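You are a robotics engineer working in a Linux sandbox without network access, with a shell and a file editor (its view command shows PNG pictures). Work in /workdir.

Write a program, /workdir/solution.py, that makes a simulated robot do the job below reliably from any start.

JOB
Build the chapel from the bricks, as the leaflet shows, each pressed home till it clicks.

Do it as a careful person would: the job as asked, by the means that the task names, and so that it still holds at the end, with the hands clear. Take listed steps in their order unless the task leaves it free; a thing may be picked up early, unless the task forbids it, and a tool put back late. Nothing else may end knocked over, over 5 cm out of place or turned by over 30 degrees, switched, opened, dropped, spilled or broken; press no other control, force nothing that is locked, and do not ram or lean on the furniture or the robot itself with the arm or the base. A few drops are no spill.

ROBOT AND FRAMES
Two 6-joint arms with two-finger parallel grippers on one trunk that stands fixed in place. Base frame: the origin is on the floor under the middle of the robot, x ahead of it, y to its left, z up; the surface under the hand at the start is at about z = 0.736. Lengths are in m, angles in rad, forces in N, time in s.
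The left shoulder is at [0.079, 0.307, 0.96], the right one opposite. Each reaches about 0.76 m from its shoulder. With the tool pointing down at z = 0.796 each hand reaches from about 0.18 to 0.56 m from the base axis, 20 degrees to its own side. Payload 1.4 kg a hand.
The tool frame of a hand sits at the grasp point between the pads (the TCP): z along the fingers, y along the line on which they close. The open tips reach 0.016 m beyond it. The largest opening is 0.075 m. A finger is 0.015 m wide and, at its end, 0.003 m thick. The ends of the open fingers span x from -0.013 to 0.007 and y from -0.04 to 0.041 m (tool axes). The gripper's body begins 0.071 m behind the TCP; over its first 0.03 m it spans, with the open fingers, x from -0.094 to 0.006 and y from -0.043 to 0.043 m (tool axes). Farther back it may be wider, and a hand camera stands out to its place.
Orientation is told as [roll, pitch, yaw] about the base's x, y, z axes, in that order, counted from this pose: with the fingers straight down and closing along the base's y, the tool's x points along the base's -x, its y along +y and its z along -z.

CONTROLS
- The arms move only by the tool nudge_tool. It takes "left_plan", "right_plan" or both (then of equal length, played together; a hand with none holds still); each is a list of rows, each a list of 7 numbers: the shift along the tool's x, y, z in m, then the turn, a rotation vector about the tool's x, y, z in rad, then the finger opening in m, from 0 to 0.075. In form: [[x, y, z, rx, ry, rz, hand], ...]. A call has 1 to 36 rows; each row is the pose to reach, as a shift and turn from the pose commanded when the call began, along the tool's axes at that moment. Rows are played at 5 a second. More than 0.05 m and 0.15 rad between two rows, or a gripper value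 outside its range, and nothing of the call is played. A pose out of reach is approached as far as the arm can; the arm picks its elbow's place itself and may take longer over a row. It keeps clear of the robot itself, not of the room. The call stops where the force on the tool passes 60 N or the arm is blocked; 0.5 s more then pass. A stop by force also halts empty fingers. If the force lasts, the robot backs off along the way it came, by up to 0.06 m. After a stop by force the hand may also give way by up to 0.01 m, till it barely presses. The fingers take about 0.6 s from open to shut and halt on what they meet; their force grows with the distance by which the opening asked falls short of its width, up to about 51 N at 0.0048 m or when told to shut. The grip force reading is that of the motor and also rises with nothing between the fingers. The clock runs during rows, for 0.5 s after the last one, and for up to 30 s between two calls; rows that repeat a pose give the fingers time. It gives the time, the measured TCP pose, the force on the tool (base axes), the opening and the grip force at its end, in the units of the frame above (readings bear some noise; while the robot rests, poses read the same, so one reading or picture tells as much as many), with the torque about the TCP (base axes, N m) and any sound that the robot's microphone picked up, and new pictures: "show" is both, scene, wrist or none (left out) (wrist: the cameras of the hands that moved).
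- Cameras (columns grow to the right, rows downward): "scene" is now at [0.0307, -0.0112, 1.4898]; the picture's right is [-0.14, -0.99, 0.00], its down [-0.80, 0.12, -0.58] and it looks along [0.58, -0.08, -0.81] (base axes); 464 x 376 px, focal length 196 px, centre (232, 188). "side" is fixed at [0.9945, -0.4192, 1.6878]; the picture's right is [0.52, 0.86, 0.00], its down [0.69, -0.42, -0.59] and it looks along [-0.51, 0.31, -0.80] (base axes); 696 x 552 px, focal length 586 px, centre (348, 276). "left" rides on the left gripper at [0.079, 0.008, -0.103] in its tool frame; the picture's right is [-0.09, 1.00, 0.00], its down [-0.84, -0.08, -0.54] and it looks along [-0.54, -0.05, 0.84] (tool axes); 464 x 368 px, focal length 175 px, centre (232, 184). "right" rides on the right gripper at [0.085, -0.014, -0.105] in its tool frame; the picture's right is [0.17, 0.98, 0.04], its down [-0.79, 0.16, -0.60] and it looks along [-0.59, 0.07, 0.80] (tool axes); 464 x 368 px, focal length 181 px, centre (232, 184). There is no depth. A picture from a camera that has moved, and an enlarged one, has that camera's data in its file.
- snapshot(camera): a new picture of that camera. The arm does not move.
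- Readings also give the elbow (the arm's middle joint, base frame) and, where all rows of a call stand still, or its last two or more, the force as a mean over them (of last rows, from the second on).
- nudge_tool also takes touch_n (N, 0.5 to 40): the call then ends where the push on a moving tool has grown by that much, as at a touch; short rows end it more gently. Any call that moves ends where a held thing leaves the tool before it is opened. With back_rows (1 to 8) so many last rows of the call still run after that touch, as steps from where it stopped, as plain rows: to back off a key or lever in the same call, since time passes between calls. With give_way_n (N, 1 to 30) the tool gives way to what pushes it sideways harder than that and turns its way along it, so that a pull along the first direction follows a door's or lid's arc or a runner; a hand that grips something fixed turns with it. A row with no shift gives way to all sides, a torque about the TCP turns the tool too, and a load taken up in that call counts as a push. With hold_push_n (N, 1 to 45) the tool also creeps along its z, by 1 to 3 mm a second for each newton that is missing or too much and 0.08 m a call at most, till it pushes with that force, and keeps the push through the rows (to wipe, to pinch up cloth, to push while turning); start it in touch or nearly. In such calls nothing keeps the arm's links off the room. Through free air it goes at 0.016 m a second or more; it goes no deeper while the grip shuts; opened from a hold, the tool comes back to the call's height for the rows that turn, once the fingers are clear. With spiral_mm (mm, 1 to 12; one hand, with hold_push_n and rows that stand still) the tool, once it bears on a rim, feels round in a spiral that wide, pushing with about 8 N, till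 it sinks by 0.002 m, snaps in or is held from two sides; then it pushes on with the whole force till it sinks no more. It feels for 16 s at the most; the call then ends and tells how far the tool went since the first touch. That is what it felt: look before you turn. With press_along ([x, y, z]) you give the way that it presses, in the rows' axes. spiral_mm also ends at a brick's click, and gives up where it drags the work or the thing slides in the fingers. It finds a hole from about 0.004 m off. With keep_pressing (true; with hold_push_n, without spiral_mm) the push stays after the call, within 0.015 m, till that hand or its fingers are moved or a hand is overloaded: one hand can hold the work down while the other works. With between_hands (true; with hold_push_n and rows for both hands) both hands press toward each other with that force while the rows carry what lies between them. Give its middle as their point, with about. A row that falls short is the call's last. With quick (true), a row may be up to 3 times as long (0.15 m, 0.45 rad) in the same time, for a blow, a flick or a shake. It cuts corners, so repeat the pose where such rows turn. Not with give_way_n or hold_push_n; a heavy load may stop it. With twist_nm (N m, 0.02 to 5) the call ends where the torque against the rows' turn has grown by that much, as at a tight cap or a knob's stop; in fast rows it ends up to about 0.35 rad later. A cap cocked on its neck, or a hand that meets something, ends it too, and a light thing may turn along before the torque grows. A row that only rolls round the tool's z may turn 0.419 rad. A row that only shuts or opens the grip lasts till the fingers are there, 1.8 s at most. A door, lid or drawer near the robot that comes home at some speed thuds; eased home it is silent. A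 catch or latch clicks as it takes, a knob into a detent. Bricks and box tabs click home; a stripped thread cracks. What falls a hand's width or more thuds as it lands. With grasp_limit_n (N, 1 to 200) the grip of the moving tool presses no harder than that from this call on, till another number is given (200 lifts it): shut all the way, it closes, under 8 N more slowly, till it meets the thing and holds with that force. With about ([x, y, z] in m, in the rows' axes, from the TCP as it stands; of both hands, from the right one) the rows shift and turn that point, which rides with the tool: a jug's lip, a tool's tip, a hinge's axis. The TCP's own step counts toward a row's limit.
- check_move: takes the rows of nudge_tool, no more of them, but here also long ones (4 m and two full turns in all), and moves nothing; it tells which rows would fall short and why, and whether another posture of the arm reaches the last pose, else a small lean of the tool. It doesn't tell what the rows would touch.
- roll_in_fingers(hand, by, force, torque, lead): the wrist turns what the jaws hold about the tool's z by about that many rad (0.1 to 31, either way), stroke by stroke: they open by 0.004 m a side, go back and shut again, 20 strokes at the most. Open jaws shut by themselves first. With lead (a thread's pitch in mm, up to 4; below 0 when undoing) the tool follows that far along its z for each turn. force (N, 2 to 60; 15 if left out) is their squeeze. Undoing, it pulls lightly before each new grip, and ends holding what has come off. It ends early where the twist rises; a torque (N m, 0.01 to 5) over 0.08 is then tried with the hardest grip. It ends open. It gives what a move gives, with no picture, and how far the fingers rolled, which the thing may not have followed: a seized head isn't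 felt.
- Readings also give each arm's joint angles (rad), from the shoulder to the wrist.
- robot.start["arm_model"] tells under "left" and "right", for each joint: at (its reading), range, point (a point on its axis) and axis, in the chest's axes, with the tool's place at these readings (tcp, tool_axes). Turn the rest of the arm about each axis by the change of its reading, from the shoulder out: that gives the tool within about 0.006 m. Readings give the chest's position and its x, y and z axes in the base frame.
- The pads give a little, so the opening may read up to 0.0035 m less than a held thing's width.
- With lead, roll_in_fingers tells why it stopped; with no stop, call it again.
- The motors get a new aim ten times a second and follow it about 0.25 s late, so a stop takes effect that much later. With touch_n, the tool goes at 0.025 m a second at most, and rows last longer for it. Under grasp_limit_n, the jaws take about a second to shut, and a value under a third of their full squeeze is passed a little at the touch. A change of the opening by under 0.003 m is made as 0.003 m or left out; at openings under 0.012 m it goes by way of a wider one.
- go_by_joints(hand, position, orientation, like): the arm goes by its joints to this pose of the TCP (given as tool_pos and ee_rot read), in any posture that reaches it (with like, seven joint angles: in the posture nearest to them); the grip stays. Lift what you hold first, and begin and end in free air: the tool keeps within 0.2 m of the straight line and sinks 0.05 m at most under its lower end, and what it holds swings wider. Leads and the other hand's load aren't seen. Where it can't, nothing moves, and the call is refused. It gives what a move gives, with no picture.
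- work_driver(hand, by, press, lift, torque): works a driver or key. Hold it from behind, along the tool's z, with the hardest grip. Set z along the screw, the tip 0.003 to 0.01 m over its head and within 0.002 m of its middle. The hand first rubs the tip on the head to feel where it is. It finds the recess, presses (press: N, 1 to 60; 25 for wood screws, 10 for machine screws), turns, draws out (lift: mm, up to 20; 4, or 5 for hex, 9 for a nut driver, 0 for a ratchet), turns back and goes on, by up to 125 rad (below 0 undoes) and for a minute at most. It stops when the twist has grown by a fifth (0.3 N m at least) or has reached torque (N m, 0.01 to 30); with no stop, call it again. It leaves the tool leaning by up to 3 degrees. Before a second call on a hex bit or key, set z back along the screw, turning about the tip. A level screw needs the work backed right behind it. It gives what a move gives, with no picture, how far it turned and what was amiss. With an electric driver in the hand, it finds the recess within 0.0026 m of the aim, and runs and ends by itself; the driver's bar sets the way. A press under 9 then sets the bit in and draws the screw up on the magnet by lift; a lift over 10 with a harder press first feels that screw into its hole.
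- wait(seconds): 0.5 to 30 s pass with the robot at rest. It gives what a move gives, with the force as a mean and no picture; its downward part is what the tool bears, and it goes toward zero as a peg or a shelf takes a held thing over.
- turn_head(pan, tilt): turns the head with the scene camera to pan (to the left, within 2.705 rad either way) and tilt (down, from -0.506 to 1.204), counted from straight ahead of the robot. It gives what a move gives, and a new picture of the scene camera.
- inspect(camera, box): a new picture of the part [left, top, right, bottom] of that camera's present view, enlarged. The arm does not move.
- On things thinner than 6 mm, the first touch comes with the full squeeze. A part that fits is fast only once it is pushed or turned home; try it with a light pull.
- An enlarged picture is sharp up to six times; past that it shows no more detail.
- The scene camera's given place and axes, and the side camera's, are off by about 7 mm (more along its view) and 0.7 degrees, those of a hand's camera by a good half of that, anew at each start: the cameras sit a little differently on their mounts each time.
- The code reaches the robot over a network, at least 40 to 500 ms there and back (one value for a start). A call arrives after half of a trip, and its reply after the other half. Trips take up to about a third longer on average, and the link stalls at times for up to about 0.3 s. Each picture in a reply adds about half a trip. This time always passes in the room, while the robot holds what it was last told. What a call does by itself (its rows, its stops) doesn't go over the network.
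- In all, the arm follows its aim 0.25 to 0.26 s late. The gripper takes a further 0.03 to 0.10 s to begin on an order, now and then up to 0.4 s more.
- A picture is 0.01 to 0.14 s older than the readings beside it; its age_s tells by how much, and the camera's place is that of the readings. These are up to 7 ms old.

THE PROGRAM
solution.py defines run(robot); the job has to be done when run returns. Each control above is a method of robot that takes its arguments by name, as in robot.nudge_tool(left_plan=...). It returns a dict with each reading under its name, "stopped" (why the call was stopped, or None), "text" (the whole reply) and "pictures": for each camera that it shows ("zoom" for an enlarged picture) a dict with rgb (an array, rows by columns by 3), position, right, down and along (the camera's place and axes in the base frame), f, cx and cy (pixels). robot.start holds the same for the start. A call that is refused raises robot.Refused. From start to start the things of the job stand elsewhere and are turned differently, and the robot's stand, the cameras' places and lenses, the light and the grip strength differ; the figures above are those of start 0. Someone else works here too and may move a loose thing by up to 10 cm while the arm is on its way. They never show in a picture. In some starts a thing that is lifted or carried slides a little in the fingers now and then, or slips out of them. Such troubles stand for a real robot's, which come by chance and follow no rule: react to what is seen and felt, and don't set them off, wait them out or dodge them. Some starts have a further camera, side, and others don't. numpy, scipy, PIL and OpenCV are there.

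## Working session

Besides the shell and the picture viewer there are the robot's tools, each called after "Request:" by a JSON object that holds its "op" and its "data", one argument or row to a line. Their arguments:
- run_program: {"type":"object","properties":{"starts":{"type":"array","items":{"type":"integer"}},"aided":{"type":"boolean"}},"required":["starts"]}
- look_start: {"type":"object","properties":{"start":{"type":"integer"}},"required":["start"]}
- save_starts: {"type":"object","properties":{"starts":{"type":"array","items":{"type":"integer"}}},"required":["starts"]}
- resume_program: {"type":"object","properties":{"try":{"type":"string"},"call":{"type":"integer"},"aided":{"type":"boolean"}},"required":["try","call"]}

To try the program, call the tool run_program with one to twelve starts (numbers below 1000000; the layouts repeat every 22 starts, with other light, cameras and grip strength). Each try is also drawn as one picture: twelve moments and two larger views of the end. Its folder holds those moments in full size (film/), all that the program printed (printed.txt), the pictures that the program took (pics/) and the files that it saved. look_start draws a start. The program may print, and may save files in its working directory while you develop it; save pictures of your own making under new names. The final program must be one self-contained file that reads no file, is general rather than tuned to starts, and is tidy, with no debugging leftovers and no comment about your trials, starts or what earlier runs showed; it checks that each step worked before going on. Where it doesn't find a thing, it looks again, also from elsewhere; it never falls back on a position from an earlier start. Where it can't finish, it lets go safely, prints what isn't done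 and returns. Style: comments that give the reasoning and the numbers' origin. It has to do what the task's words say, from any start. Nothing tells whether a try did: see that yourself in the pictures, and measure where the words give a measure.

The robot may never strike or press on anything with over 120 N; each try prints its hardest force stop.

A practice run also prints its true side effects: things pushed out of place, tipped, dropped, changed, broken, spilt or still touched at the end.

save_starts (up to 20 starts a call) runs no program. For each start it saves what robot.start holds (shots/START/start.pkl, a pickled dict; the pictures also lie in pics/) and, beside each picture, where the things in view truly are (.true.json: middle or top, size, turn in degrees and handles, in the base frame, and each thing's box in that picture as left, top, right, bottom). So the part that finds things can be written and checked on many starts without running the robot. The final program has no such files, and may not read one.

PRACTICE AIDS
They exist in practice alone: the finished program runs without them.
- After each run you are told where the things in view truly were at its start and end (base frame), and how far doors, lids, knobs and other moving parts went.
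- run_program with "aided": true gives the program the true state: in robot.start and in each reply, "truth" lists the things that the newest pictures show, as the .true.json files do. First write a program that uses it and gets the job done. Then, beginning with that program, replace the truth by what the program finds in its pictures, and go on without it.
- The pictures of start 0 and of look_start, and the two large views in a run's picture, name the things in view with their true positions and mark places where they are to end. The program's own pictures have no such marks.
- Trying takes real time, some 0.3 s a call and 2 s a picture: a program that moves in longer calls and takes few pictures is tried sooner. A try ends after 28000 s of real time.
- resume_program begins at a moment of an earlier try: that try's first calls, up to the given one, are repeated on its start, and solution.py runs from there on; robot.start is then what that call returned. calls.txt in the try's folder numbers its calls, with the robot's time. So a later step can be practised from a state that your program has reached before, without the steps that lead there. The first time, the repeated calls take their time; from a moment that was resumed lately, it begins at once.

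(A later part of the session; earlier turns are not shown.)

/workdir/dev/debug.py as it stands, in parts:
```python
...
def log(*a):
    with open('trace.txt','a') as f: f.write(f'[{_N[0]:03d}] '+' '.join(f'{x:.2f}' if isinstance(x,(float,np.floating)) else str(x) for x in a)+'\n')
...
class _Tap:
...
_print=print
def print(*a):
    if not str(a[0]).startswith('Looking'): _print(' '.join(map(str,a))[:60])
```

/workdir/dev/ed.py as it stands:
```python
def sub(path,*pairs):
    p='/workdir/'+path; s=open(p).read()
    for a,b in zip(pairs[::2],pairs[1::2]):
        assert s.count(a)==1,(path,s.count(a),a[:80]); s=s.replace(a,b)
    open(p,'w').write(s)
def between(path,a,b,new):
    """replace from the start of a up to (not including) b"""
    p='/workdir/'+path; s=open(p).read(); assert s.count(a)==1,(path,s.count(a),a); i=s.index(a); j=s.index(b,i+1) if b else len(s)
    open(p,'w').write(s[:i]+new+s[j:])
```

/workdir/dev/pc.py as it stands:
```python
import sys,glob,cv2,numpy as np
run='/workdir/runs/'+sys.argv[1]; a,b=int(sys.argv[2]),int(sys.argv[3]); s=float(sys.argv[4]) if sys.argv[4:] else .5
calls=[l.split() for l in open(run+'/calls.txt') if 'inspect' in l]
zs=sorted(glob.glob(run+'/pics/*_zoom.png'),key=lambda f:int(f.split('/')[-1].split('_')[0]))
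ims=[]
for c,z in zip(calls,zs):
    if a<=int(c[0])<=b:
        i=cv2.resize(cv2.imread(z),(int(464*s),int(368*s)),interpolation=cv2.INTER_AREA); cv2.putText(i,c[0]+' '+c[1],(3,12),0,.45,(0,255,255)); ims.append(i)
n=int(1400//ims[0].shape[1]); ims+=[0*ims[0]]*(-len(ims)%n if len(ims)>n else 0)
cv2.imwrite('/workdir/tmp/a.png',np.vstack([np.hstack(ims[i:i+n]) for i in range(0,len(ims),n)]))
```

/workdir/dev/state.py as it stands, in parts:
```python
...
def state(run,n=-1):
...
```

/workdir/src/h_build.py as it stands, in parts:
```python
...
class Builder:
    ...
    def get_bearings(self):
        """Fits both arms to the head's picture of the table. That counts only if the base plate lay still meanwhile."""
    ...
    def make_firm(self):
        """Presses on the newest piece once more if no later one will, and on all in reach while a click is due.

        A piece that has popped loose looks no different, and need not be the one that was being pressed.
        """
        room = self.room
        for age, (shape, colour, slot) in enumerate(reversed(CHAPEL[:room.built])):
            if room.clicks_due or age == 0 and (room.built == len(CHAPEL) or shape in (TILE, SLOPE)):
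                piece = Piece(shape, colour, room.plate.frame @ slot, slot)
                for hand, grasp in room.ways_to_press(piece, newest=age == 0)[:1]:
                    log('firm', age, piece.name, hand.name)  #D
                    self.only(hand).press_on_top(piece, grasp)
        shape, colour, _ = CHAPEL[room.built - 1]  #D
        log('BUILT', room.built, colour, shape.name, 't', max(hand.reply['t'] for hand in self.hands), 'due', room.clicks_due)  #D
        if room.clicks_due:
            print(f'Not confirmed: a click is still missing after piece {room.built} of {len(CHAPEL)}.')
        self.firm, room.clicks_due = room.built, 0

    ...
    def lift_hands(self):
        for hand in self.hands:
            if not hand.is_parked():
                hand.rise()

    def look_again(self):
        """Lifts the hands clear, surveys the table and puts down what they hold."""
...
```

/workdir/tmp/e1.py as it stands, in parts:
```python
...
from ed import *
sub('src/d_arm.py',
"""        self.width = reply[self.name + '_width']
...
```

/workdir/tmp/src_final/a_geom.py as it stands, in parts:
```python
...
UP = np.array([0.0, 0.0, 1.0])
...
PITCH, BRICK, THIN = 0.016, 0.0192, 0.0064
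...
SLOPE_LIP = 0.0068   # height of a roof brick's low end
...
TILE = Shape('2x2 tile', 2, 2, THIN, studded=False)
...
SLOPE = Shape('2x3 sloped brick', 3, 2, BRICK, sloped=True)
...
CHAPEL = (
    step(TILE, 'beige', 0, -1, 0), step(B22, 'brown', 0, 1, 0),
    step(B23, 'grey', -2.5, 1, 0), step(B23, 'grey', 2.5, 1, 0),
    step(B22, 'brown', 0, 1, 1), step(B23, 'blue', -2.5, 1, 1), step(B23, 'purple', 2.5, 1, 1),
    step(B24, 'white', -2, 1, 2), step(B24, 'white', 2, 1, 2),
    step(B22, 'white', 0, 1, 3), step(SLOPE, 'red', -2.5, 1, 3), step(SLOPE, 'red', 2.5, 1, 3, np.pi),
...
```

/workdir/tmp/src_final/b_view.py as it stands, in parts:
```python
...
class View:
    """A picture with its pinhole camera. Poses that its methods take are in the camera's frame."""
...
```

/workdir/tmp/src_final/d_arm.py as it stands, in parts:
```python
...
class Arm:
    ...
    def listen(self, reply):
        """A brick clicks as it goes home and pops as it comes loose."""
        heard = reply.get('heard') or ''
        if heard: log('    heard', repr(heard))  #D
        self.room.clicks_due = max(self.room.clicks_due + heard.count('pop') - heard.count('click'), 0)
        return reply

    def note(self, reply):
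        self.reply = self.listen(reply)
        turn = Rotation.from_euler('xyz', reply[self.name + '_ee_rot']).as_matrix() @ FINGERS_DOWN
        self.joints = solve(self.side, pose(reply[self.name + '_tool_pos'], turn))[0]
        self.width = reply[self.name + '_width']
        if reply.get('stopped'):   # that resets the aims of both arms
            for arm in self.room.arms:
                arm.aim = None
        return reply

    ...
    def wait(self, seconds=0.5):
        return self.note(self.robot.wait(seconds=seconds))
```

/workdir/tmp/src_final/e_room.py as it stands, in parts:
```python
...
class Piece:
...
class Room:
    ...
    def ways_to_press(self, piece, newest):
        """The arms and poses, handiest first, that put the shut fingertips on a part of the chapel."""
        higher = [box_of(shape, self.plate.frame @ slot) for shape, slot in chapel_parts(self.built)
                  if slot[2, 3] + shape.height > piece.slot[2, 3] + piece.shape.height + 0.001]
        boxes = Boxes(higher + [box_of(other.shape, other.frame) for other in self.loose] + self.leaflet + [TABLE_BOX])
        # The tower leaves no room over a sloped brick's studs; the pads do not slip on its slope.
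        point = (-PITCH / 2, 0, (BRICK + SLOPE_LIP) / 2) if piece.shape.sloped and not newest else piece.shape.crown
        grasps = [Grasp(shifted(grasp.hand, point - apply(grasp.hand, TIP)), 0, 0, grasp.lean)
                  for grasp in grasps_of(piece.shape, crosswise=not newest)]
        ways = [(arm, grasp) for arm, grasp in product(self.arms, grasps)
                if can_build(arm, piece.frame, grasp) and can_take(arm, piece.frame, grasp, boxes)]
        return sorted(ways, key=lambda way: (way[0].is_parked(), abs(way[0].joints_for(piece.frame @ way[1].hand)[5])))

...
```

View /workdir/tmp/a.png

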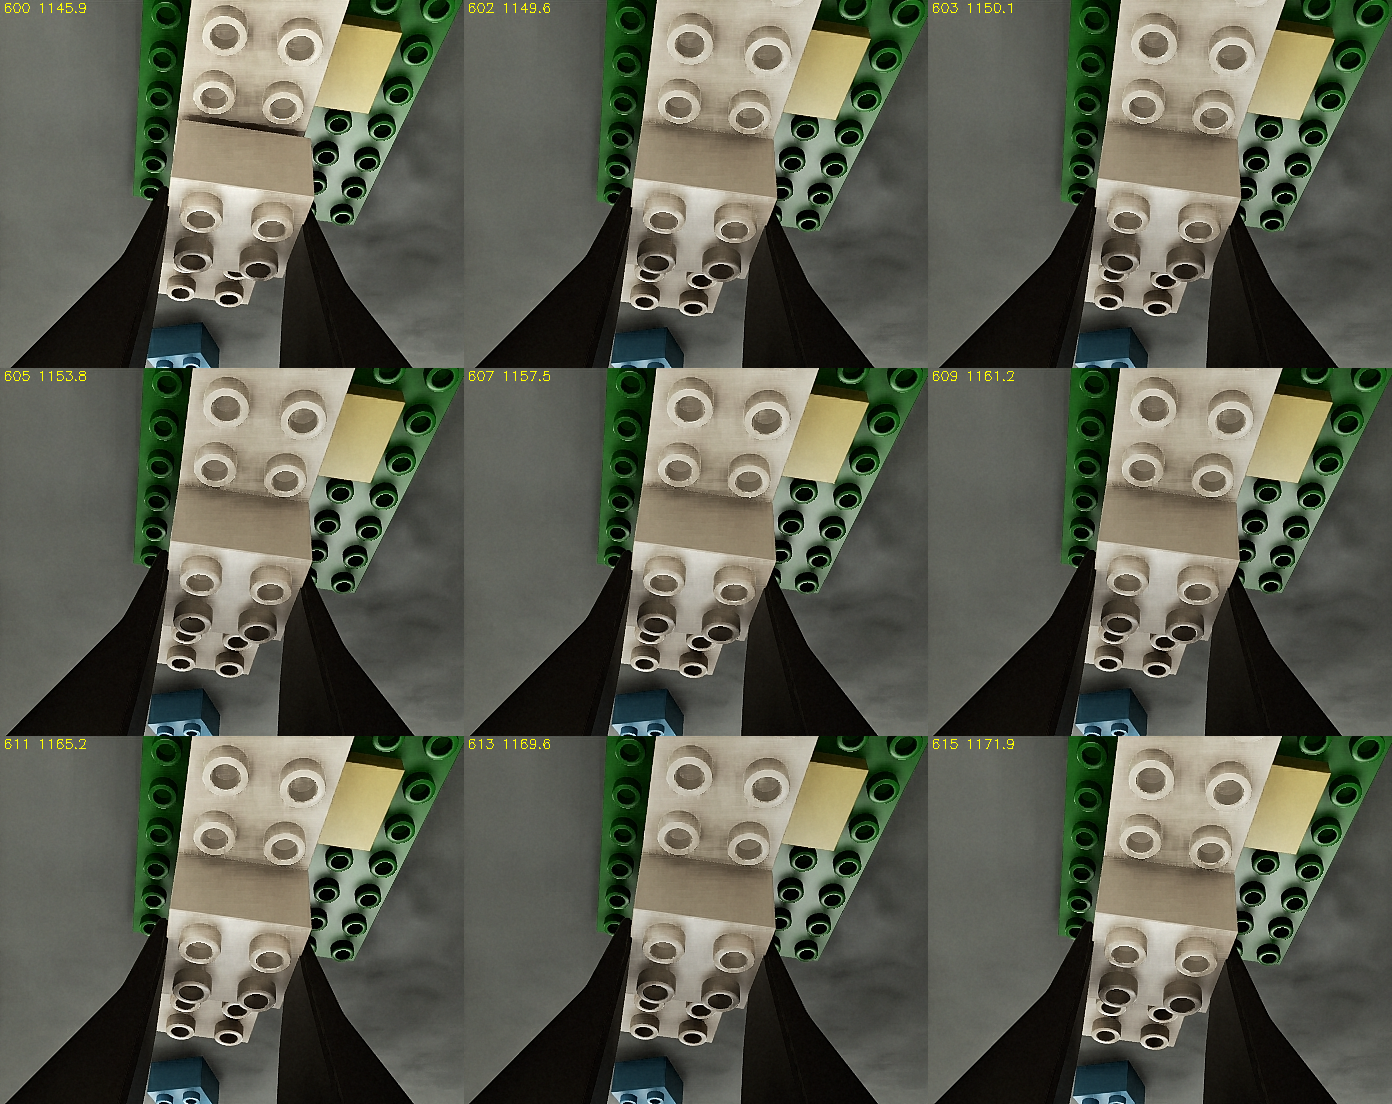

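```bash
cd /workdir && sed -n 143,185p src/a_geom.py; grep -n "def grasps_of" -A16 src/e_room.py; grep -n "def can_take" -A20 src/e_room.py; sed -n 40,82p src/h_build.py; grep -n "ways_to_press\|make_firm\|press_on_top" dev/*.py src/*.py | cut -c1-170
```

```text
class Shape(Solid):
    """An upright brick; the origin is the middle of its underside, x runs along its length."""

    def __init__(self, name, long, wide, height, studded=True, sloped=False):
        self.name, self.height, self.sloped, self.narrow = name, height, sloped, wide == 1
        self.kind, self.rest = self, np.eye(4)   # see Fallen
        self.half = np.array([long, wide]) * PITCH / 2 - PLAY
        x, y = self.half
        profile = [(-x, 0), (x, 0), (x, height), (-x, height)]
        if studded:
            self.studs = grid(long, wide, height + STUD_HEIGHT)
        if sloped:   # the high end, with the one row of studs, is at +x
            profile[3:] = [(x + PLAY - PITCH, height), (-x, SLOPE_LIP)]
            self.studs = self.studs[-wide:]
        super().__init__([(u, side, z) for u, z in profile for side in (-y, y)])
        self.tubes = grid(long - 1, max(wide - 1, 1), 0)
        # the turn after which the shape looks the same again
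        self.period = 2 * np.pi if sloped else np.pi / 2 if long == wide else np.pi
        self.top = height + STUD_HEIGHT * studded
        self.middle, self.radius = UP * height / 2, norm(self.half)
        self.crown = self.studs.mean(axis=0) if studded else UP * height   # where to press on it

    def outline(self, eye, step):
        """The samples of the edges that face the eye. The ends of studs, tubes and walls are brighter than their sides."""
        rows = []
        facing = self.normals @ eye + self.offsets > 0
        for a, b, one, other in self.edges:
            if facing[one] or facing[other]:
                blunt = self.normals[one] @ self.normals[other] > 0.7
                rows.append(line(self.corners[a], self.corners[b], step, weight=0.3 if blunt else 1.0))
        if eye[2] > self.top:
            rows += [rings(self.studs, HOLE_RADIUS, step, 1), rings(self.studs, STUD_RADIUS, step, -1)]
        if eye[2] < -0.25 * norm(eye):
            inner = np.array([(-1, -1, 0), (1, -1, 0), (1, 1, 0), (-1, 1, 0)]) * (*self.half - WALL, 0)
            rows += [line(inner[k - 1], inner[k], step, -1) for k in range(4)]
            rows += [rings(self.tubes, radius, step, sign)
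                     for radius, sign in ([(PIN_RADIUS, 1)] if self.narrow else [(TUBE_RADIUS, 1), (STUD_RADIUS, -1)])]
        rows = np.vstack(rows)
        return rows[~self.studs_hide(eye, rows[:, :3])]

    def studs_hide(self, eye, points):
        hidden = np.zeros(len(points), bool)
        top = self.height + STUD_HEIGHT
116:def grasps_of(shape, lean=UPRIGHT, crosswise=False):
117-    """The ways to hold an upright piece by its long sides; with crosswise, by its ends too."""
118-    grasps = []
119-    for quarter in range(4):
120-        length, width = shape.half[::-1] if quarter % 2 else shape.half
121-        if width <= length or crosswise:
122-            # On a brick the fingers stay above the studs beside its place; on a thin piece, just off the ground.
123-            thin = shape.height == THIN or shape.sloped and quarter % 2
124-            lowest = 0.0013 if thin else 0.0058 if shape.sloped or lean > UPRIGHT else 0.0075
125-            middle = (0.003 if shape.sloped and not thin else 0, 0, lowest + tip_overhang(lean))
126-            reach = -0.002 if lean < 0.7 else min(0.010 - length, 0.0)   # at full stretch, take the near end
127-            hand = flat(*middle, quarter * np.pi / 2) @ hand_pose((reach, 0, 0), 0, lean)
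128-            grasps.append(Grasp(hand, 2 * width, min(2 * width + 0.02, WIDEST), lean))
129-    return grasps
130-
131-
132-def toward_end(shape, grasp, end):
187:def can_take(arm, frame, grasp, boxes):
188-    tool = frame @ grasp.hand
189-    if any(norm((tool - other)[:3, 3]) < 0.015 and norm(turn_of(inverse(tool) @ other)) < 0.1 for other in arm.failed):
190-        return False
191-    # The hand has to fit, and its camera's line of sight to the piece has to be free.
192-    sight = np.pad(np.linspace(arm.mount[:3, 3], 0.3 * arm.mount[:3, 3], 12), ((0, 0), (0, 1)))
193-    return (all(fits(arm, shifted(tool, UP * lift), grasp.opening, boxes) for lift in (0, LOOK_HEIGHT))
194-            and boxes.gap(carried(tool, sight)) > 0)
195-
196-
197-def can_build(arm, place, grasp):
198-    """Whether the arm can hover over a place and press on it, with aims that then lie far beneath the tool."""
199-    tool = place @ grasp.hand
200-    if not (arm.reaches(tool, 0.01) and arm.reaches(shifted(tool, UP * HOVER_HEIGHT), 0.006)):
201-        return False
202-    joints, hand = arm.joints_for(tool), hand_balls(arm, grasp.width + 0.016)
203-    pressing = joints + arm.pushing(-UP * PRESSES[-1], place[:3, 3], joints)
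204-    return all(ROBOT_BODY.gap(carried(chain(arm.side, angles)[0], hand)) > 0.015 for angles in (joints, pressing))
205-
206-
207-def same_places(step):
    def find_chapel(self, picture):
        """Finds the base plate, and checks that the last few pieces are still on it."""
        room, view = self.room, View(picture)
        camera = shifted(view.frame, UP * (self.head_error or 0))
        frame = Overview(picture, camera, TABLE).base_plate(chapel_parts(room.built))
        if frame is None:
            raise Mishap('the base plate is not in sight')
        if self.head_error is None:
            self.head_error = TABLE - frame[2, 3]
        counts = range(max(room.built - 4, 0), room.built + 1)
        log('audit', room.built, [round(chapel_support(view, inverse(camera) @ frame, count)) for count in counts])  #D
        room.built = max(counts, key=lambda count: chapel_support(view, inverse(camera) @ frame, count))
        self.firm = min(self.firm, room.built)
        # Till the first piece is on it, either long side may be the front; it is to face the robot.
        half_turn = np.pi * (room.built == 0 and frame[1, 0] > 0)
        room.plate.frame, room.plate.surveyed = flat(*frame[:2, 3], TABLE, yaw_of(frame) + half_turn), True

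    def missing(self):
        """The sorts of the pieces that ought to lie on the table but are not known to."""
        room = self.room
        sorts = [step[:2] for step in CHAPEL[room.built:]] + list(SPARES)
        for piece in set(room.loose + [hand.piece for hand in self.hands]) - {None, room.plate}:
            sorts.remove(piece.sort)
        return sorts

    def survey(self):
        room, held, known = self.room, [hand.piece for hand in self.hands], []
        self.only(None)
        picture = self.overview()
        keep(dict(picture, head_error=self.head_error, built=room.built), 'survey')  #D
        if room.plate not in held:
            self.find_chapel(picture)
            known = [(shape, room.plate.frame @ slot) for shape, slot in chapel_parts(room.built)]
        overview = Overview(picture, shifted(View(picture).frame, UP * self.head_error), TABLE)
        room.outline, room.leaflet = overview.outline, overview.leaflet(known)
        former, room.loose = [piece for piece in room.loose if piece not in held], []
        self.misread += [piece.frame[:2, 3] for piece in former if piece.lost and piece.surveyed]
        room.loose = named([seen for seen in overview.loose_pieces(known)
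                            if all(norm(seen.frame[:2, 3] - place) > 0.006 for place in self.misread)], self.missing())
        # A piece that is hidden, or hard to make out from here, is taken to lie where it lay.
        for piece in former:
            alone = all(norm((piece.frame - other.frame)[:3, 3]) > 0.015 for other in room.loose)
            if alone and not piece.lost and piece.sort in self.missing() and not overview.is_bare(piece.shape, piece.frame):
dev/exp9.py:1:_firm = Builder.make_firm
dev/exp9.py:3:def _make_firm(self):
dev/exp9.py:9:Builder.make_firm = _make_firm
dev/sim.py:40:    b.make_firm=lambda:setattr(b,'firm',room.built); b.recover=b.look_again; b.fit=fit; survey(); t=time.time(); when=rng.integers(25) if shove else -1; fai
src/e_room.py:293:    def ways_to_press(self, piece, newest):
src/f_hand.py:264:    def press_on_top(self, piece, grasp):
src/h_build.py:185:    def make_firm(self):
src/h_build.py:194:                for hand, grasp in room.ways_to_press(piece, newest=age == 0)[:1]:
src/h_build.py:196:                    self.only(hand).press_on_top(piece, grasp)
src/h_build.py:227:            return self.make_firm()
```

```bash
cd /workdir && python3 - <<'E'
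import sys; sys.path.insert(0,'dev')
from ed import sub
sub('src/e_room.py','''    def ways_to_press(self, piece, newest):
        """The arms and poses, handiest first, that put the shut fingertips on a part of the chapel."""
''','''    def ways_to_press(self, piece, point, newest):
        """The arms and poses, handiest first, that put the shut fingertips on this point of a part of the chapel."""
''','''        # The tower leaves no room over a sloped brick's studs; the pads do not slip on its slope.
        point = (-PITCH / 2, 0, (BRICK + SLOPE_LIP) / 2) if piece.shape.sloped and not newest else piece.shape.crown
''','','''def toward_end(shape, grasp, end):
''','''def press_points(shape):
    """Where to press on a piece: its middle, then toward each side, for it does not click while one stands a hair proud."""
    # Half a stud's pitch inside the edges; less far out on a narrow brick, whose ends may have nothing beneath them.
    x, y = (PITCH / 2, 0.002) if shape.narrow else shape.half - PITCH / 2
    middle = -0.006 * shape.sloped   # there the fingers clear a sloped brick's studs; the pads do not slip on the slope
    profile = (-shape.half[0], shape.half[0] - PITCH), (SLOPE_LIP, BRICK) if shape.sloped else (shape.top, shape.top)
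    return [(u, v, np.interp(u, *profile, right=shape.top))
            for u, v in ((middle, 0), (middle, -y), (middle, y), (-x, 0), (x, 0))]


def toward_end(shape, grasp, end):
''')
sub('src/a_geom.py',"else UP * height   # where to press on it","else UP * height   # the middle of its highest part")
sub('src/h_build.py','''            if room.clicks_due or age == 0 and (room.built == len(CHAPEL) or shape in (TILE, SLOPE)):
                piece = Piece(shape, colour, room.plate.frame @ slot, slot)
                for hand, grasp in room.ways_to_press(piece, newest=age == 0)[:1]:
                    log('firm', age, piece.name, hand.name)  #D
''','''            topmost = age == 0 and (room.built == len(CHAPEL) or shape in (TILE, SLOPE))
            for turn, point in enumerate(press_points(shape)):
                if not (room.clicks_due or topmost and turn == 0):
                    break
                piece = Piece(shape, colour, room.plate.frame @ slot, slot)
                for hand, grasp in room.ways_to_press(piece, point, newest=age == 0)[:1]:
                    log('firm', age, piece.name, hand.name, np.array(point) * 1000)  #D
''')
E
cat > dev/exp10.py <<'E'

def run(robot):
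    robot=_Tap(robot)
    robot.start=dict(robot.start); robot.start['pictures']={n:robot.snapshot(camera=n)['pictures'][n] for n in SIDES}
    b=Builder(robot); room=b.room; room.built=10 if robot.start['t']<1500 else 15
    for h in b.hands: h.opening=float(h.width)*(h.width>.005)
    b.look_again(); b.get_bearings(); room.clicks_due=1
    b.make_firm(); _print('built',room.built)
    b.lift_hands()
E
python3 dev/make.py dev/exp10.py; python3 - <<'E'
import sys; sys.path.insert(0,'/workdir')
import solution as s, numpy as np
for sh in (s.TILE,s.B22,s.B24,s.SLOPE,s.B14): print(sh.name,(np.array(s.press_points(sh))*1000).round(1).tolist())
E
python3 dev/call.py 043_start83 432; sed -n 630,635p runs/046_start98/calls.txt
```

```text
2721 lines
2x2 tile [[-0.0, 0.0, 6.4], [-0.0, -7.9, 6.4], [-0.0, 7.9, 6.4], [-7.9, 0.0, 6.4], [7.9, 0.0, 6.4]]
2x2 brick [[-0.0, 0.0, 23.3], [-0.0, -7.9, 23.3], [-0.0, 7.9, 23.3], [-7.9, 0.0, 23.3], [7.9, 0.0, 23.3]]
2x4 brick [[-0.0, 0.0, 23.3], [-0.0, -7.9, 23.3], [-0.0, 7.9, 23.3], [-23.9, 0.0, 23.3], [23.9, 0.0, 23.3]]
2x3 sloped brick [[-6.0, 0.0, 13.8], [-6.0, -7.9, 13.8], [-6.0, 7.9, 13.8], [-15.9, 0.0, 9.9], [15.9, 0.0, 23.3]]
1x4 brick [[-0.0, 0.0, 23.3], [-0.0, -2.0, 23.3], [-0.0, 2.0, 23.3], [-8.0, 0.0, 23.3], [8.0, 0.0, 23.3]]
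595 595
432 ['1166', '1848.2', 's', 'inspect'] 0.0
630 1200.4 s nudge_tool
631 1203.8 s nudge_tool
632 1207.5 s nudge_tool
633 1209.1 s nudge_tool
634 1211.2 s nudge_tool
635 1214.7 s nudge_tool
```

Request:
{"op": "resume_program", "data": {
  "try": "046_start98",
  "call": 634
}}

```text
start 98: the program ran to its end; ended at 1812 s after 318 calls; force stops 4, the hardest at 60 N; side effects: none; picture: runs/051_start98/film.png
truly, at the start (base frame, m): green base plate middle [0.457, -0.04, 0.746], turned 95.0 degrees; beige two-by-two building tile middle [0.576, -0.09, 0.744], turned -27.0 degrees; brown two-by-two brick middle [0.487, -0.418, 0.753], turned 171.0 degrees; grey two-by-three brick middle [0.559, -0.152, 0.753], turned -11.0 degrees; grey two-by-three brick middle [0.491, 0.201, 0.753], turned -124.0 degrees; blue two-by-three brick middle [0.594, 0.267, 0.753], turned -92.0 degrees; brown two-by-two brick middle [0.36, 0.111, 0.753], turned -10.0 degrees; purple two-by-three brick middle [0.37, -0.174, 0.753], turned -152.0 degrees; white two-by-four brick middle [0.462, 0.283, 0.753], turned -41.0 degrees; white two-by-four brick middle [0.338, 0.012, 0.753], turned 113.0 degrees; red two-by-three sloped brick middle [0.696, -0.13, 0.753], turned 19.0 degrees; white two-by-two brick middle [0.258, 0.186, 0.753], turned -169.0 degrees; red two-by-three sloped brick middle [0.486, -0.342, 0.753], turned 161.0 degrees; light blue two-by-two brick middle [0.4, 0.193, 0.753], turned -169.0 degrees; red two-by-two building plate middle [0.666, -0.223, 0.746], turned 40.0 degrees; yellow one-by-two brick middle [0.307, 0.345, 0.753], turned 13.0 degrees
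truly, at the end (base frame, m): green base plate middle [0.335, -0.003, 0.746], turned 75.0 degrees; beige two-by-two building tile middle [0.319, 0.001, 0.751], turned -14.0 degrees; grey two-by-three brick middle [0.36, 0.031, 0.759], turned 75.0 degrees; grey two-by-three brick middle [0.34, -0.046, 0.759], turned 75.0 degrees; blue two-by-three brick middle [0.36, 0.031, 0.778], turned -105.0 degrees; purple two-by-three brick middle [0.34, -0.046, 0.778], turned -105.0 degrees; white two-by-four brick middle [0.342, -0.038, 0.798], turned -105.0 degrees; white two-by-four brick middle [0.359, 0.024, 0.798], turned 75.0 degrees; white two-by-two brick middle [0.35, -0.007, 0.817], turned 166.0 degrees; light blue two-by-two brick middle [0.4, 0.193, 0.753], turned -169.0 degrees; red two-by-two building plate middle [0.558, -0.356, 0.746], turned -6.0 degrees; yellow one-by-two brick middle [0.384, 0.357, 0.753], turned -79.0 degrees; yellow one-by-two brick middle [0.546, 0.302, 0.753], turned 128.0 degrees; yellow one-by-four brick middle [0.512, 0.081, 0.753], turned 65.0 degrees; yellow one-by-two brick middle [0.456, -0.162, 0.753], turned -174.0 degrees; grey two-by-two brick middle [0.553, -0.277, 0.753], turned -63.0 degrees
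Not confirmed: a click is still missing after piece 10 of 18
built 10
```

```bash
cd /workdir; grep "firm\|top\|heard\|BUILT\|CRASH\|Error\|Mishap\|TEXT" runs/051_start98/trace.txt | sed 's/  */ /g;s/\[ /[/g' | cut -c1-120 | head -50
```

```text
[006] firm 0 white 2x2 brick right [-0. 0. 23.3]
[011] top 15 [-0.2, -0.6, 16.9] 1 [2.83 -1.79 17.74]
[012] top 25 [-1.7, -0.9, 15.8] 1 [2.9 -1.67 17.64]
[013] top 36 [-0.7, 0.6, 16.7] 1 [3.04 -1.43 17.74]
[014] top 46 [-0.8, -0.8, 17.5] 1 [3.01 -1.55 17.65]
[015] top 54 [-1.1, 0.0, 17.2] 1 [3.52 -1.22 17.45]
[016] firm 0 white 2x2 brick right [-0. -7.9 23.3]
[018] top 15 [0.2, -0.1, 15.0] 1 [1.04 -7.54 20.51]
[019] top 25 [-2.0, -1.2, 17.3] 1 [0.73 -7.92 20.31]
[020] top 36 [-1.5, -1.1, 16.4] 1 [0.87 -7.68 20.31]
[021] TEXT nudge_tool stopped in row 8 (right hand): the force on the tool passed its limit at 60 N (the readings are fr
[021] top 46 [0.7, -0.3, 0.7] 1 [0.86 -7.43 21.39]
[022] firm 0 white 2x2 brick right [-0. 7.9 23.3]
[025] top 15 [1.0, -0.6, 16.2] 1 [1.33 6.13 20.43]
[026] top 25 [1.1, 0.0, 10.7] 1 [1.83 6.55 20.53]
[027] TEXT nudge_tool stopped in row 4 (right hand): the force on the tool passed its limit at 60 N (the readings are fr
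[027] top 36 [-1.0, -1.6, 6.9] 1 [1.38 7.32 22. ]
[028] firm 0 white 2x2 brick right [-7.9 0. 23.3]
[030] top 15 [0.1, 0.4, 11.7] 1 [-3.95 -0.95 17.6 ]
[031] top 25 [-0.6, -0.2, 17.6] 1 [-3.56 -0.42 17.4 ]
[032] top 36 [0.1, 0.1, 16.5] 1 [-3.78 -0.78 17.4 ]
[033] top 46 [-1.7, 0.5, 17.0] 1 [-3.78 -0.81 17.4 ]
[034] top 54 [-0.5, 0.9, 17.3] 1 [-4.21 -1.53 17.4 ]
[035] firm 0 white 2x2 brick right [7.9 0. 23.3]
[041] top 15 [-1.4, 0.5, 12.1] 1 [9.73 -2.56 18.02]
[042] top 25 [-1.0, -0.7, 15.3] 1 [10. -2.4 17.62]
[043] top 36 [-0.7, 1.3, 15.7] 1 [10.12 -2.02 17.62]
[044] top 46 [-0.3, 0.8, 16.6] 1 [10.05 -2.15 17.42]
[045] top 54 [-1.2, 0.6, 16.1] 1 [10.05 -2.15 17.52]
[046] firm 1 white 2x4 brick left [-0. 0. 23.3]
[049] top 15 [1.0, 0.0, 16.8] 1 [-1.5 -2.48 18.75]
[050] top 25 [0.4, 0.1, 16.4] 1 [-1.5 -2.48 18.75]
[051] top 36 [-1.5, 0.7, 18.0] 1 [-1.66 -2.42 18.65]
[052] top 46 [-0.2, -0.1, 16.8] 1 [-1.48 -2.68 18.65]
[053] top 54 [-1.8, 0.2, 17.3] 1 [-1.48 -2.68 18.65]
[054] firm 1 white 2x4 brick left [-0. -7.9 23.3]
[057] top 15 [-0.1, 0.4, 14.6] 1 [-1.44 -8.7 22.94]
[058] top 25 [-1.8, 0.4, 17.2] 1 [-1.02 -9.01 22.84]
[059] top 36 [-0.7, 0.2, 16.9] 1 [-0.9 -9.08 22.94]
[060] top 46 [-0.8, 0.2, 16.4] 1 [-0.76 -9.26 22.94]
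[061] top 54 [-1.3, -1.0, 16.5] 1 [-1.02 -9.11 22.84]
[062] firm 1 white 2x4 brick left [-0. 7.9 23.3]
[064] top 15 [-0.5, -0.6, 14.1] 1 [-1.36 5.26 18.64]
[065] top 25 [-0.1, 0.6, 17.5] 1 [-1.24 5.19 18.54]
[066] top 36 [-0.6, -0.1, 16.6] 1 [-1.08 5.34 18.45]
[067] top 46 [-0.6, 0.5, 17.8] 1 [-0.7 5.12 18.45]
[068] top 54 [-0.1, 1.0, 16.4] 1 [-0.94 5.27 18.45]
[069] firm 1 white 2x4 brick left [23.9 0. 23.3]
[073] top 15 [-0.3, 0.2, 16.1] 1 [22.4 -1.19 18.71]
[074] top 25 [-1.9, 0.0, 17.5] 1 [22.51 -1.58 18.81]
```

```bash
cd /workdir && grep -c "heard" runs/051_start98/trace.txt; grep -h -B2 -A1 "passed its limit" runs/051_start98/trace.txt runs/043*/trace.txt | sed 's/  */ /g;s/\[ /[/g' | cut -c1-90 | tail -26; echo; grep -h -B2 -A3 "crept [2-9]" runs/04[237]*/trace.txt runs/036*/trace.txt | grep -A3 -B1 crept | grep -B2 -A2 "peck\|press" | sed 's/  */ /g;s/\[ /[/g' | cut -c1-70 | head -30; cat > solution.py <<'E'
def run(robot):
    print('heard:', robot.start.get('heard'), list(robot.start))
    print('heard:', robot.wait(seconds=.5).get('heard'))
E
```

```text
0
[089] miss 0.73 1.37 6.24
[089] top 15 [0.4, -0.6, 14.8] 1 [0.08 -10.61 20.18]
[090] TEXT nudge_tool stopped in row 5 (right hand): the force on the tool passed its limi
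[090] top 25 [-0.9, -0.3, 5.5] 1 [-0.21 -9.42 22.15]
--
[094] miss 0.06 1.06 6.09
[094] top 15 [-1.4, -1.6, 14.7] 1 [0.64 6.32 20.2 ]
[095] TEXT nudge_tool stopped in row 5 (right hand): the force on the tool passed its limi
[095] top 25 [-0.4, -1.6, 6.3] 1 [0.82 7.44 21.57]
--
[173] miss 1.03 -0.99 5.47
[173] top 15 [-0.8, 0.9, 14.8] 1 [2.17 -2.42 21.15]
[174] TEXT nudge_tool stopped in row 10 (left hand): the force on the tool passed its limi
[174] top 25 [-0.9, 1.2, 8.6] 1 [2.18 -1.7 22.03]
--
[302] sight red 2x3 sloped brick 0.93 [1.4 -1.1 -0.2 -0.3 0.6 -0. ]
[303] miss 0.05 1.16 7.05
[303] TEXT nudge_tool stopped in row 1 (left hand): the force on the tool passed its limit
[303] width 33.70 [1. -0.1 0.2 0.1 -0.2 -0.2]
[303] MISHAP the left arm stopped short: stopped in row 1 (left hand): the force on the to
[304] audit 11 [781, 807, 935, 1096, 1271]
--
[451] top 15 [-2.2, -1.8, 12.4] 1 [1.5 -1.02 20.43]
[452] top 25 [-0.2, 0.9, 15.5] 1 [1.46 -1.06 20.41]
[453] TEXT nudge_tool stopped in row 6 (right hand): the force on the tool passed its limi
[453] top 36 [-0.4, -0.4, 2.5] 1 [0.68 -1.55 21.84]

[382] sight yellow 1x2 brick 0.94 [-4.5 1.5 -1.3 0.5 0.6 -0.4]
--
[418] press 15 [0.67 -0.53 5.33 0.18 -0.44 -0.56] [0.01 -0.51 4.72] 4.
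[418] crept 3.52
[419] press 25 [0.14 -0.11 1.01 0.69 -0.83 -0.25] [-0.51 -0.09 0.39] 0
[420] press 36 [0.09 -0.12 1.03 0.65 -0.82 -0.27] [-0.56 -0.1 0.42] 0.
[421] press 46 [0.07 -0.04 1.16 0.61 -0.87 -0.3 ] [-0.58 -0.02 0.55] 1
--
[264] take right red 2x2 plate [561.86 -360.43] lean 14.82 t 1281.20
--
[143] heard 'click'
[143] crept 3.83
[144] press 52 [-0.89 -0.08 -0.5 -0.07 0.73 -0.04] [-0.15 -0.13 0.16] 
[145] relaxed [-0.82 -0.01 -0.44 -0.07 0.74 0. ] [-0.08 -0.05 0.22] q 
[146] lift test [-0.2 -1.5 1.6 -0. 0.2 0.3] q 0.86 0.90 moved [-0.2 -1
--
[342] TEXT nudge_tool stopped in row 3 (left hand): the arm was blocke
[342] crept 2.38
[343] press 52 [-0.72 0. 1.46 -0.29 0.76 -0.42] [-0.17 -0.04 0.95] 0.8
[344] relaxed [-0.97 -0.02 1.4 -0.28 0.79 -0.47] [-0.42 -0.07 0.89] q 
[344] crept 1.26
```

Request:
{"op": "resume_program", "data": {
  "try": "046_start98",
  "call": 602
}}

```text
start 98: the program ran to its end; ended at 1151 s after 1 calls; force stops 0; side effects: chapel is still touched; picture: runs/052_start98/film.png
truly, at the start (base frame, m): green base plate middle [0.457, -0.04, 0.746], turned 95.0 degrees; beige two-by-two building tile middle [0.576, -0.09, 0.744], turned -27.0 degrees; brown two-by-two brick middle [0.487, -0.418, 0.753], turned 171.0 degrees; grey two-by-three brick middle [0.559, -0.152, 0.753], turned -11.0 degrees; grey two-by-three brick middle [0.491, 0.201, 0.753], turned -124.0 degrees; blue two-by-three brick middle [0.594, 0.267, 0.753], turned -92.0 degrees; brown two-by-two brick middle [0.36, 0.111, 0.753], turned -10.0 degrees; purple two-by-three brick middle [0.37, -0.174, 0.753], turned -152.0 degrees; white two-by-four brick middle [0.462, 0.283, 0.753], turned -41.0 degrees; white two-by-four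 brick middle [0.338, 0.012, 0.753], turned 113.0 degrees; red two-by-three sloped brick middle [0.696, -0.13, 0.753], turned 19.0 degrees; white two-by-two brick middle [0.258, 0.186, 0.753], turned -169.0 degrees; red two-by-three sloped brick middle [0.486, -0.342, 0.753], turned 161.0 degrees; light blue two-by-two brick middle [0.4, 0.193, 0.753], turned -169.0 degrees; red two-by-two building plate middle [0.666, -0.223, 0.746], turned 40.0 degrees; yellow one-by-two brick middle [0.307, 0.345, 0.753], turned 13.0 degrees
truly, at the end (base frame, m): green base plate middle [0.337, -0.002, 0.746], turned 76.0 degrees; beige two-by-two building tile middle [0.321, 0.002, 0.751], turned -14.0 degrees; grey two-by-three brick middle [0.362, 0.033, 0.759], turned 76.0 degrees; grey two-by-three brick middle [0.342, -0.044, 0.759], turned 76.0 degrees; blue two-by-three brick middle [0.362, 0.033, 0.778], turned -105.0 degrees; purple two-by-three brick middle [0.342, -0.044, 0.778], turned -104.0 degrees; white two-by-four brick middle [0.345, -0.037, 0.798], turned -104.0 degrees; white two-by-four brick middle [0.361, 0.025, 0.798], turned 75.0 degrees; red two-by-three sloped brick middle [0.476, -0.237, 0.753], turned 89.0 degrees; white two-by-two brick middle [0.353, -0.006, 0.817], turned 166.0 degrees; light blue two-by-two brick middle [0.4, 0.193, 0.753], turned -169.0 degrees; red two-by-two building plate middle [0.558, -0.356, 0.746], turned -6.0 degrees; yellow one-by-two brick middle [0.384, 0.357, 0.753], turned -79.0 degrees; yellow one-by-two brick middle [0.546, 0.302, 0.753], turned 128.0 degrees; yellow one-by-four brick middle [0.512, 0.081, 0.753], turned 65.0 degrees; yellow one-by-two brick middle [0.456, -0.162, 0.753], turned -174.0 degrees
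heard: click ['stopped', 'text', 't', 'left_tool_pos', 'left_ee_rot', 'left_wrist_force', 'left_torque', 'left_width', 'left_finger_force', 'left_joint angles', 'left_elbow', 'right_tool_pos', 'right_ee_rot', 'right_wrist_force', 'right_torque', 'right_width', 'right_finger_force', 'right_joint angles', 'right_elbow', 'chest position', 'chest axes', 'head pan, tilt', 'heard', '3.00 times; it has an f, cx and cy of its own', 'pictures', 'arm_model']
heard: None
```

```bash
cd /workdir && grep -n "robot.inspect" runs/043_start83/solution.py runs/046_start98/solution.py runs/036_start69/solution.py | cut -c1-170; cat > solution.py <<'E'
def run(robot):
    import time
    r=robot.inspect(camera='right',box=[150,100,300,220])
    print('heard:', r.get('heard'), list(r)); print(r['text'][-300:])
    r=robot.inspect(camera='right',box=[150,100,300,220])
    print('heard:', r.get('heard'))
    print('heard:', robot.wait(seconds=.5).get('heard'))
E
```

```text
runs/043_start83/solution.py:1105:            view = View(self.listen(self.robot.inspect(camera=self.name, box=box))['pictures']['zoom'])
runs/043_start83/solution.py:2360:        return mosaic([self.robot.inspect(camera='scene', box=box.tolist())['pictures']['zoom'] for box in boxes])
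runs/046_start98/solution.py:1114:            view = View(self.listen(self.robot.inspect(camera=self.name, box=box))['pictures']['zoom'])
runs/046_start98/solution.py:2354:        return mosaic([self.robot.inspect(camera='scene', box=box.tolist())['pictures']['zoom'] for box in boxes])
runs/036_start69/solution.py:1093:            view = View(self.listen(self.robot.inspect(camera=self.name, box=box))['pictures']['zoom'])
runs/036_start69/solution.py:2310:        return mosaic([self.robot.inspect(camera='scene', box=box.tolist())['pictures']['zoom'] for box in boxes])
```

Request:
{"op": "resume_program", "data": {
  "try": "046_start98",
  "call": 601
}}

```text
start 98: the program ran to its end; ended at 1152 s after 3 calls; force stops 0; side effects: chapel is still touched; picture: runs/053_start98/film.png
truly, at the start (base frame, m): green base plate middle [0.457, -0.04, 0.746], turned 95.0 degrees; beige two-by-two building tile middle [0.576, -0.09, 0.744], turned -27.0 degrees; brown two-by-two brick middle [0.487, -0.418, 0.753], turned 171.0 degrees; grey two-by-three brick middle [0.559, -0.152, 0.753], turned -11.0 degrees; grey two-by-three brick middle [0.491, 0.201, 0.753], turned -124.0 degrees; blue two-by-three brick middle [0.594, 0.267, 0.753], turned -92.0 degrees; brown two-by-two brick middle [0.36, 0.111, 0.753], turned -10.0 degrees; purple two-by-three brick middle [0.37, -0.174, 0.753], turned -152.0 degrees; white two-by-four brick middle [0.462, 0.283, 0.753], turned -41.0 degrees; white two-by-four brick middle [0.338, 0.012, 0.753], turned 113.0 degrees; red two-by-three sloped brick middle [0.696, -0.13, 0.753], turned 19.0 degrees; white two-by-two brick middle [0.258, 0.186, 0.753], turned -169.0 degrees; red two-by-three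 sloped brick middle [0.486, -0.342, 0.753], turned 161.0 degrees; light blue two-by-two brick middle [0.4, 0.193, 0.753], turned -169.0 degrees; red two-by-two building plate middle [0.666, -0.223, 0.746], turned 40.0 degrees; yellow one-by-two brick middle [0.307, 0.345, 0.753], turned 13.0 degrees
truly, at the end (base frame, m): green base plate middle [0.337, -0.002, 0.746], turned 76.0 degrees; beige two-by-two building tile middle [0.321, 0.002, 0.751], turned -14.0 degrees; grey two-by-three brick middle [0.362, 0.033, 0.759], turned 76.0 degrees; grey two-by-three brick middle [0.342, -0.044, 0.759], turned 76.0 degrees; blue two-by-three brick middle [0.362, 0.033, 0.778], turned -105.0 degrees; purple two-by-three brick middle [0.342, -0.044, 0.778], turned -104.0 degrees; white two-by-four brick middle [0.345, -0.037, 0.798], turned -104.0 degrees; white two-by-four brick middle [0.361, 0.025, 0.798], turned 75.0 degrees; red two-by-three sloped brick middle [0.476, -0.237, 0.753], turned 89.0 degrees; white two-by-two brick middle [0.353, -0.006, 0.817], turned 166.0 degrees; light blue two-by-two brick middle [0.4, 0.193, 0.753], turned -169.0 degrees; red two-by-two building plate middle [0.558, -0.356, 0.746], turned -6.0 degrees; yellow one-by-two brick middle [0.384, 0.357, 0.753], turned -79.0 degrees; yellow one-by-two brick middle [0.546, 0.302, 0.753], turned 128.0 degrees; yellow one-by-four brick middle [0.512, 0.081, 0.753], turned 65.0 degrees; yellow one-by-two brick middle [0.456, -0.162, 0.753], turned -174.0 degrees
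heard: None ['stopped', 'text', '3.07 times; it has an f, cx and cy of its own', 'pictures']
3.07 times; it has an f, cx and cy of its own
heard: None
heard: None
```

```bash
cd /workdir && python3 - <<'E'
import sys; sys.path.insert(0,'dev')
from ed import sub,between
between('src/e_room.py','def press_points(shape):','def toward_end(','''def press_points(shape):
    """Where to press on a piece, which does not click while a side stands a hair proud: middle, corner studs, middle."""
    # On a narrow brick only the two inner studs are sure to have something beneath them.
    x, y = (PITCH / 2, 0.001) if shape.narrow else shape.half - PITCH / 2
    middle = -0.006 * shape.sloped, 0   # there the fingers clear a sloped brick's studs; they do not slip on its slope
    profile = (-shape.half[0], shape.half[0] - PITCH), (SLOPE_LIP, BRICK) if shape.sloped else (shape.top, shape.top)
    return [(u, v, np.interp(u, *profile, right=shape.top))
            for u, v in (middle, (-x, -y), (x, y), (-x, y), (x, -y), middle)]


''')
between('src/h_build.py','''            topmost = age == 0 and''','''                piece = Piece(shape, colour, room.plate.frame @ slot, slot)''','''            topmost = age == 0 and (room.built == len(CHAPEL) or shape in (TILE, SLOPE))
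            for turn, point in enumerate(press_points(shape)[:1 if age else None]):
                if not (room.clicks_due or topmost and turn == 0):
                    break
''')
sub('src/h_build.py','''        A piece that has popped loose looks no different, and need not be the one that was being pressed.
''','''        A piece that has popped loose looks no different, and need not be the one that was being pressed.
        A click that still does not come may have sounded while a picture was taken, when nothing is heard.
''')
sub('src/d_arm.py',"View(self.listen(self.robot.inspect(camera=self.name, box=box))['pictures']['zoom'])","View(self.robot.inspect(camera=self.name, box=box)['pictures']['zoom'])",
'''heard.count('click'), 0)
        return reply
''','''heard.count('click'), 0)
''','''        self.reply = self.listen(reply)
''','''        self.reply = reply
        self.listen(reply)
''')
E
cat > dev/exp9.py <<'E'

_firm = Builder.make_firm
_done=set()
def _make_firm(self):
    # rehearse the corner round on every sort of piece, as if its click had been missed
    k=int(abs(self.robot.start['left_tool_pos'][0])*1e4)%3
    if self.room.built in ((1,7,12,15),(2,9,11,17),(4,13,14,18))[k] and self.room.built not in _done:
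        _done.add(self.room.built); self.room.clicks_due+=1
    _firm(self)
Builder.make_firm = _make_firm
def print(*a):
    if not str(a[0]).startswith(('Looking','Not conf')): _print(' '.join(map(str,a))[:60])
E
python3 dev/make.py dev/exp9.py; python3 - <<'E'
import sys; sys.path.insert(0,'/workdir/dev')
from state import *
b=state('047_start99'); r=b.room; r.loose=[]
for built in range(11,19):
    r.built=built; out=[]
    for k in (10,11):
        if k>=built: continue
        sh,c,slot=CHAPEL[k]; p=Piece(sh,c,r.plate.frame@slot,slot)
        out.append([len(r.ways_to_press(p,pt,k==built-1)) for pt in (press_points(sh)[0],(-.008,0,.013))])
    sh,c,slot=CHAPEL[built-1]; p=Piece(sh,c,r.plate.frame@slot,slot)
    print(built,out,[len(r.ways_to_press(p,pt,True)) for pt in press_points(sh)])
E
python3 dev/pc.py 045_start90 515 565 .4; awk '$1>=526&&$1<=570{printf "%s:%.1f%s ",$1,$2-p,substr($4,1,1)} {p=$2}' runs/045_start90/calls.txt
```

```text
2725 lines
526:3.4n 527:0.1i 528:1.7n 529:1.4n 530:2.8n 531:3.0n 532:2.8n 533:3.2n 534:3.4n 535:1.4n 536:1.8n 537:1.2n 538:1.6n 539:0.0i 540:3.4n 541:0.1i 542:1.7n 543:1.4n 544:2.8n 545:2.8n 546:2.8n 547:3.4n 548:3.6n 549:1.4n 550:1.8n 551:3.5n 552:3.2n 553:3.4n 554:1.1n 555:0.1i 556:3.3n 557:0.1i 558:1.6n 559:1.4n 560:1.8n 561:0.1i 562:3.9n 563:0.1i 564:0.2i 565:4.1n 566:0.1i 567:3.8n 568:0.0i 569:3.8n 570:0.1i Traceback (most recent call last):
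  File "<stdin>", line 3, in <module>
  File "/workdir/dev/state.py", line 9, in state
    b=Builder(R); r=b.room; r.outline=d['outline']; r.leaflet=d['leaflet']; r.built=d['built']; b.site=d['site']
  File "/workdir/src/h_build.py", line 14, in __init__
    self.setbacks = Mishap, robot.Refused, ValueError, IndexError, cv2.error
                            ^^^^^^^^^^^^^
AttributeError: type object 'R' has no attribute 'Refused'
```

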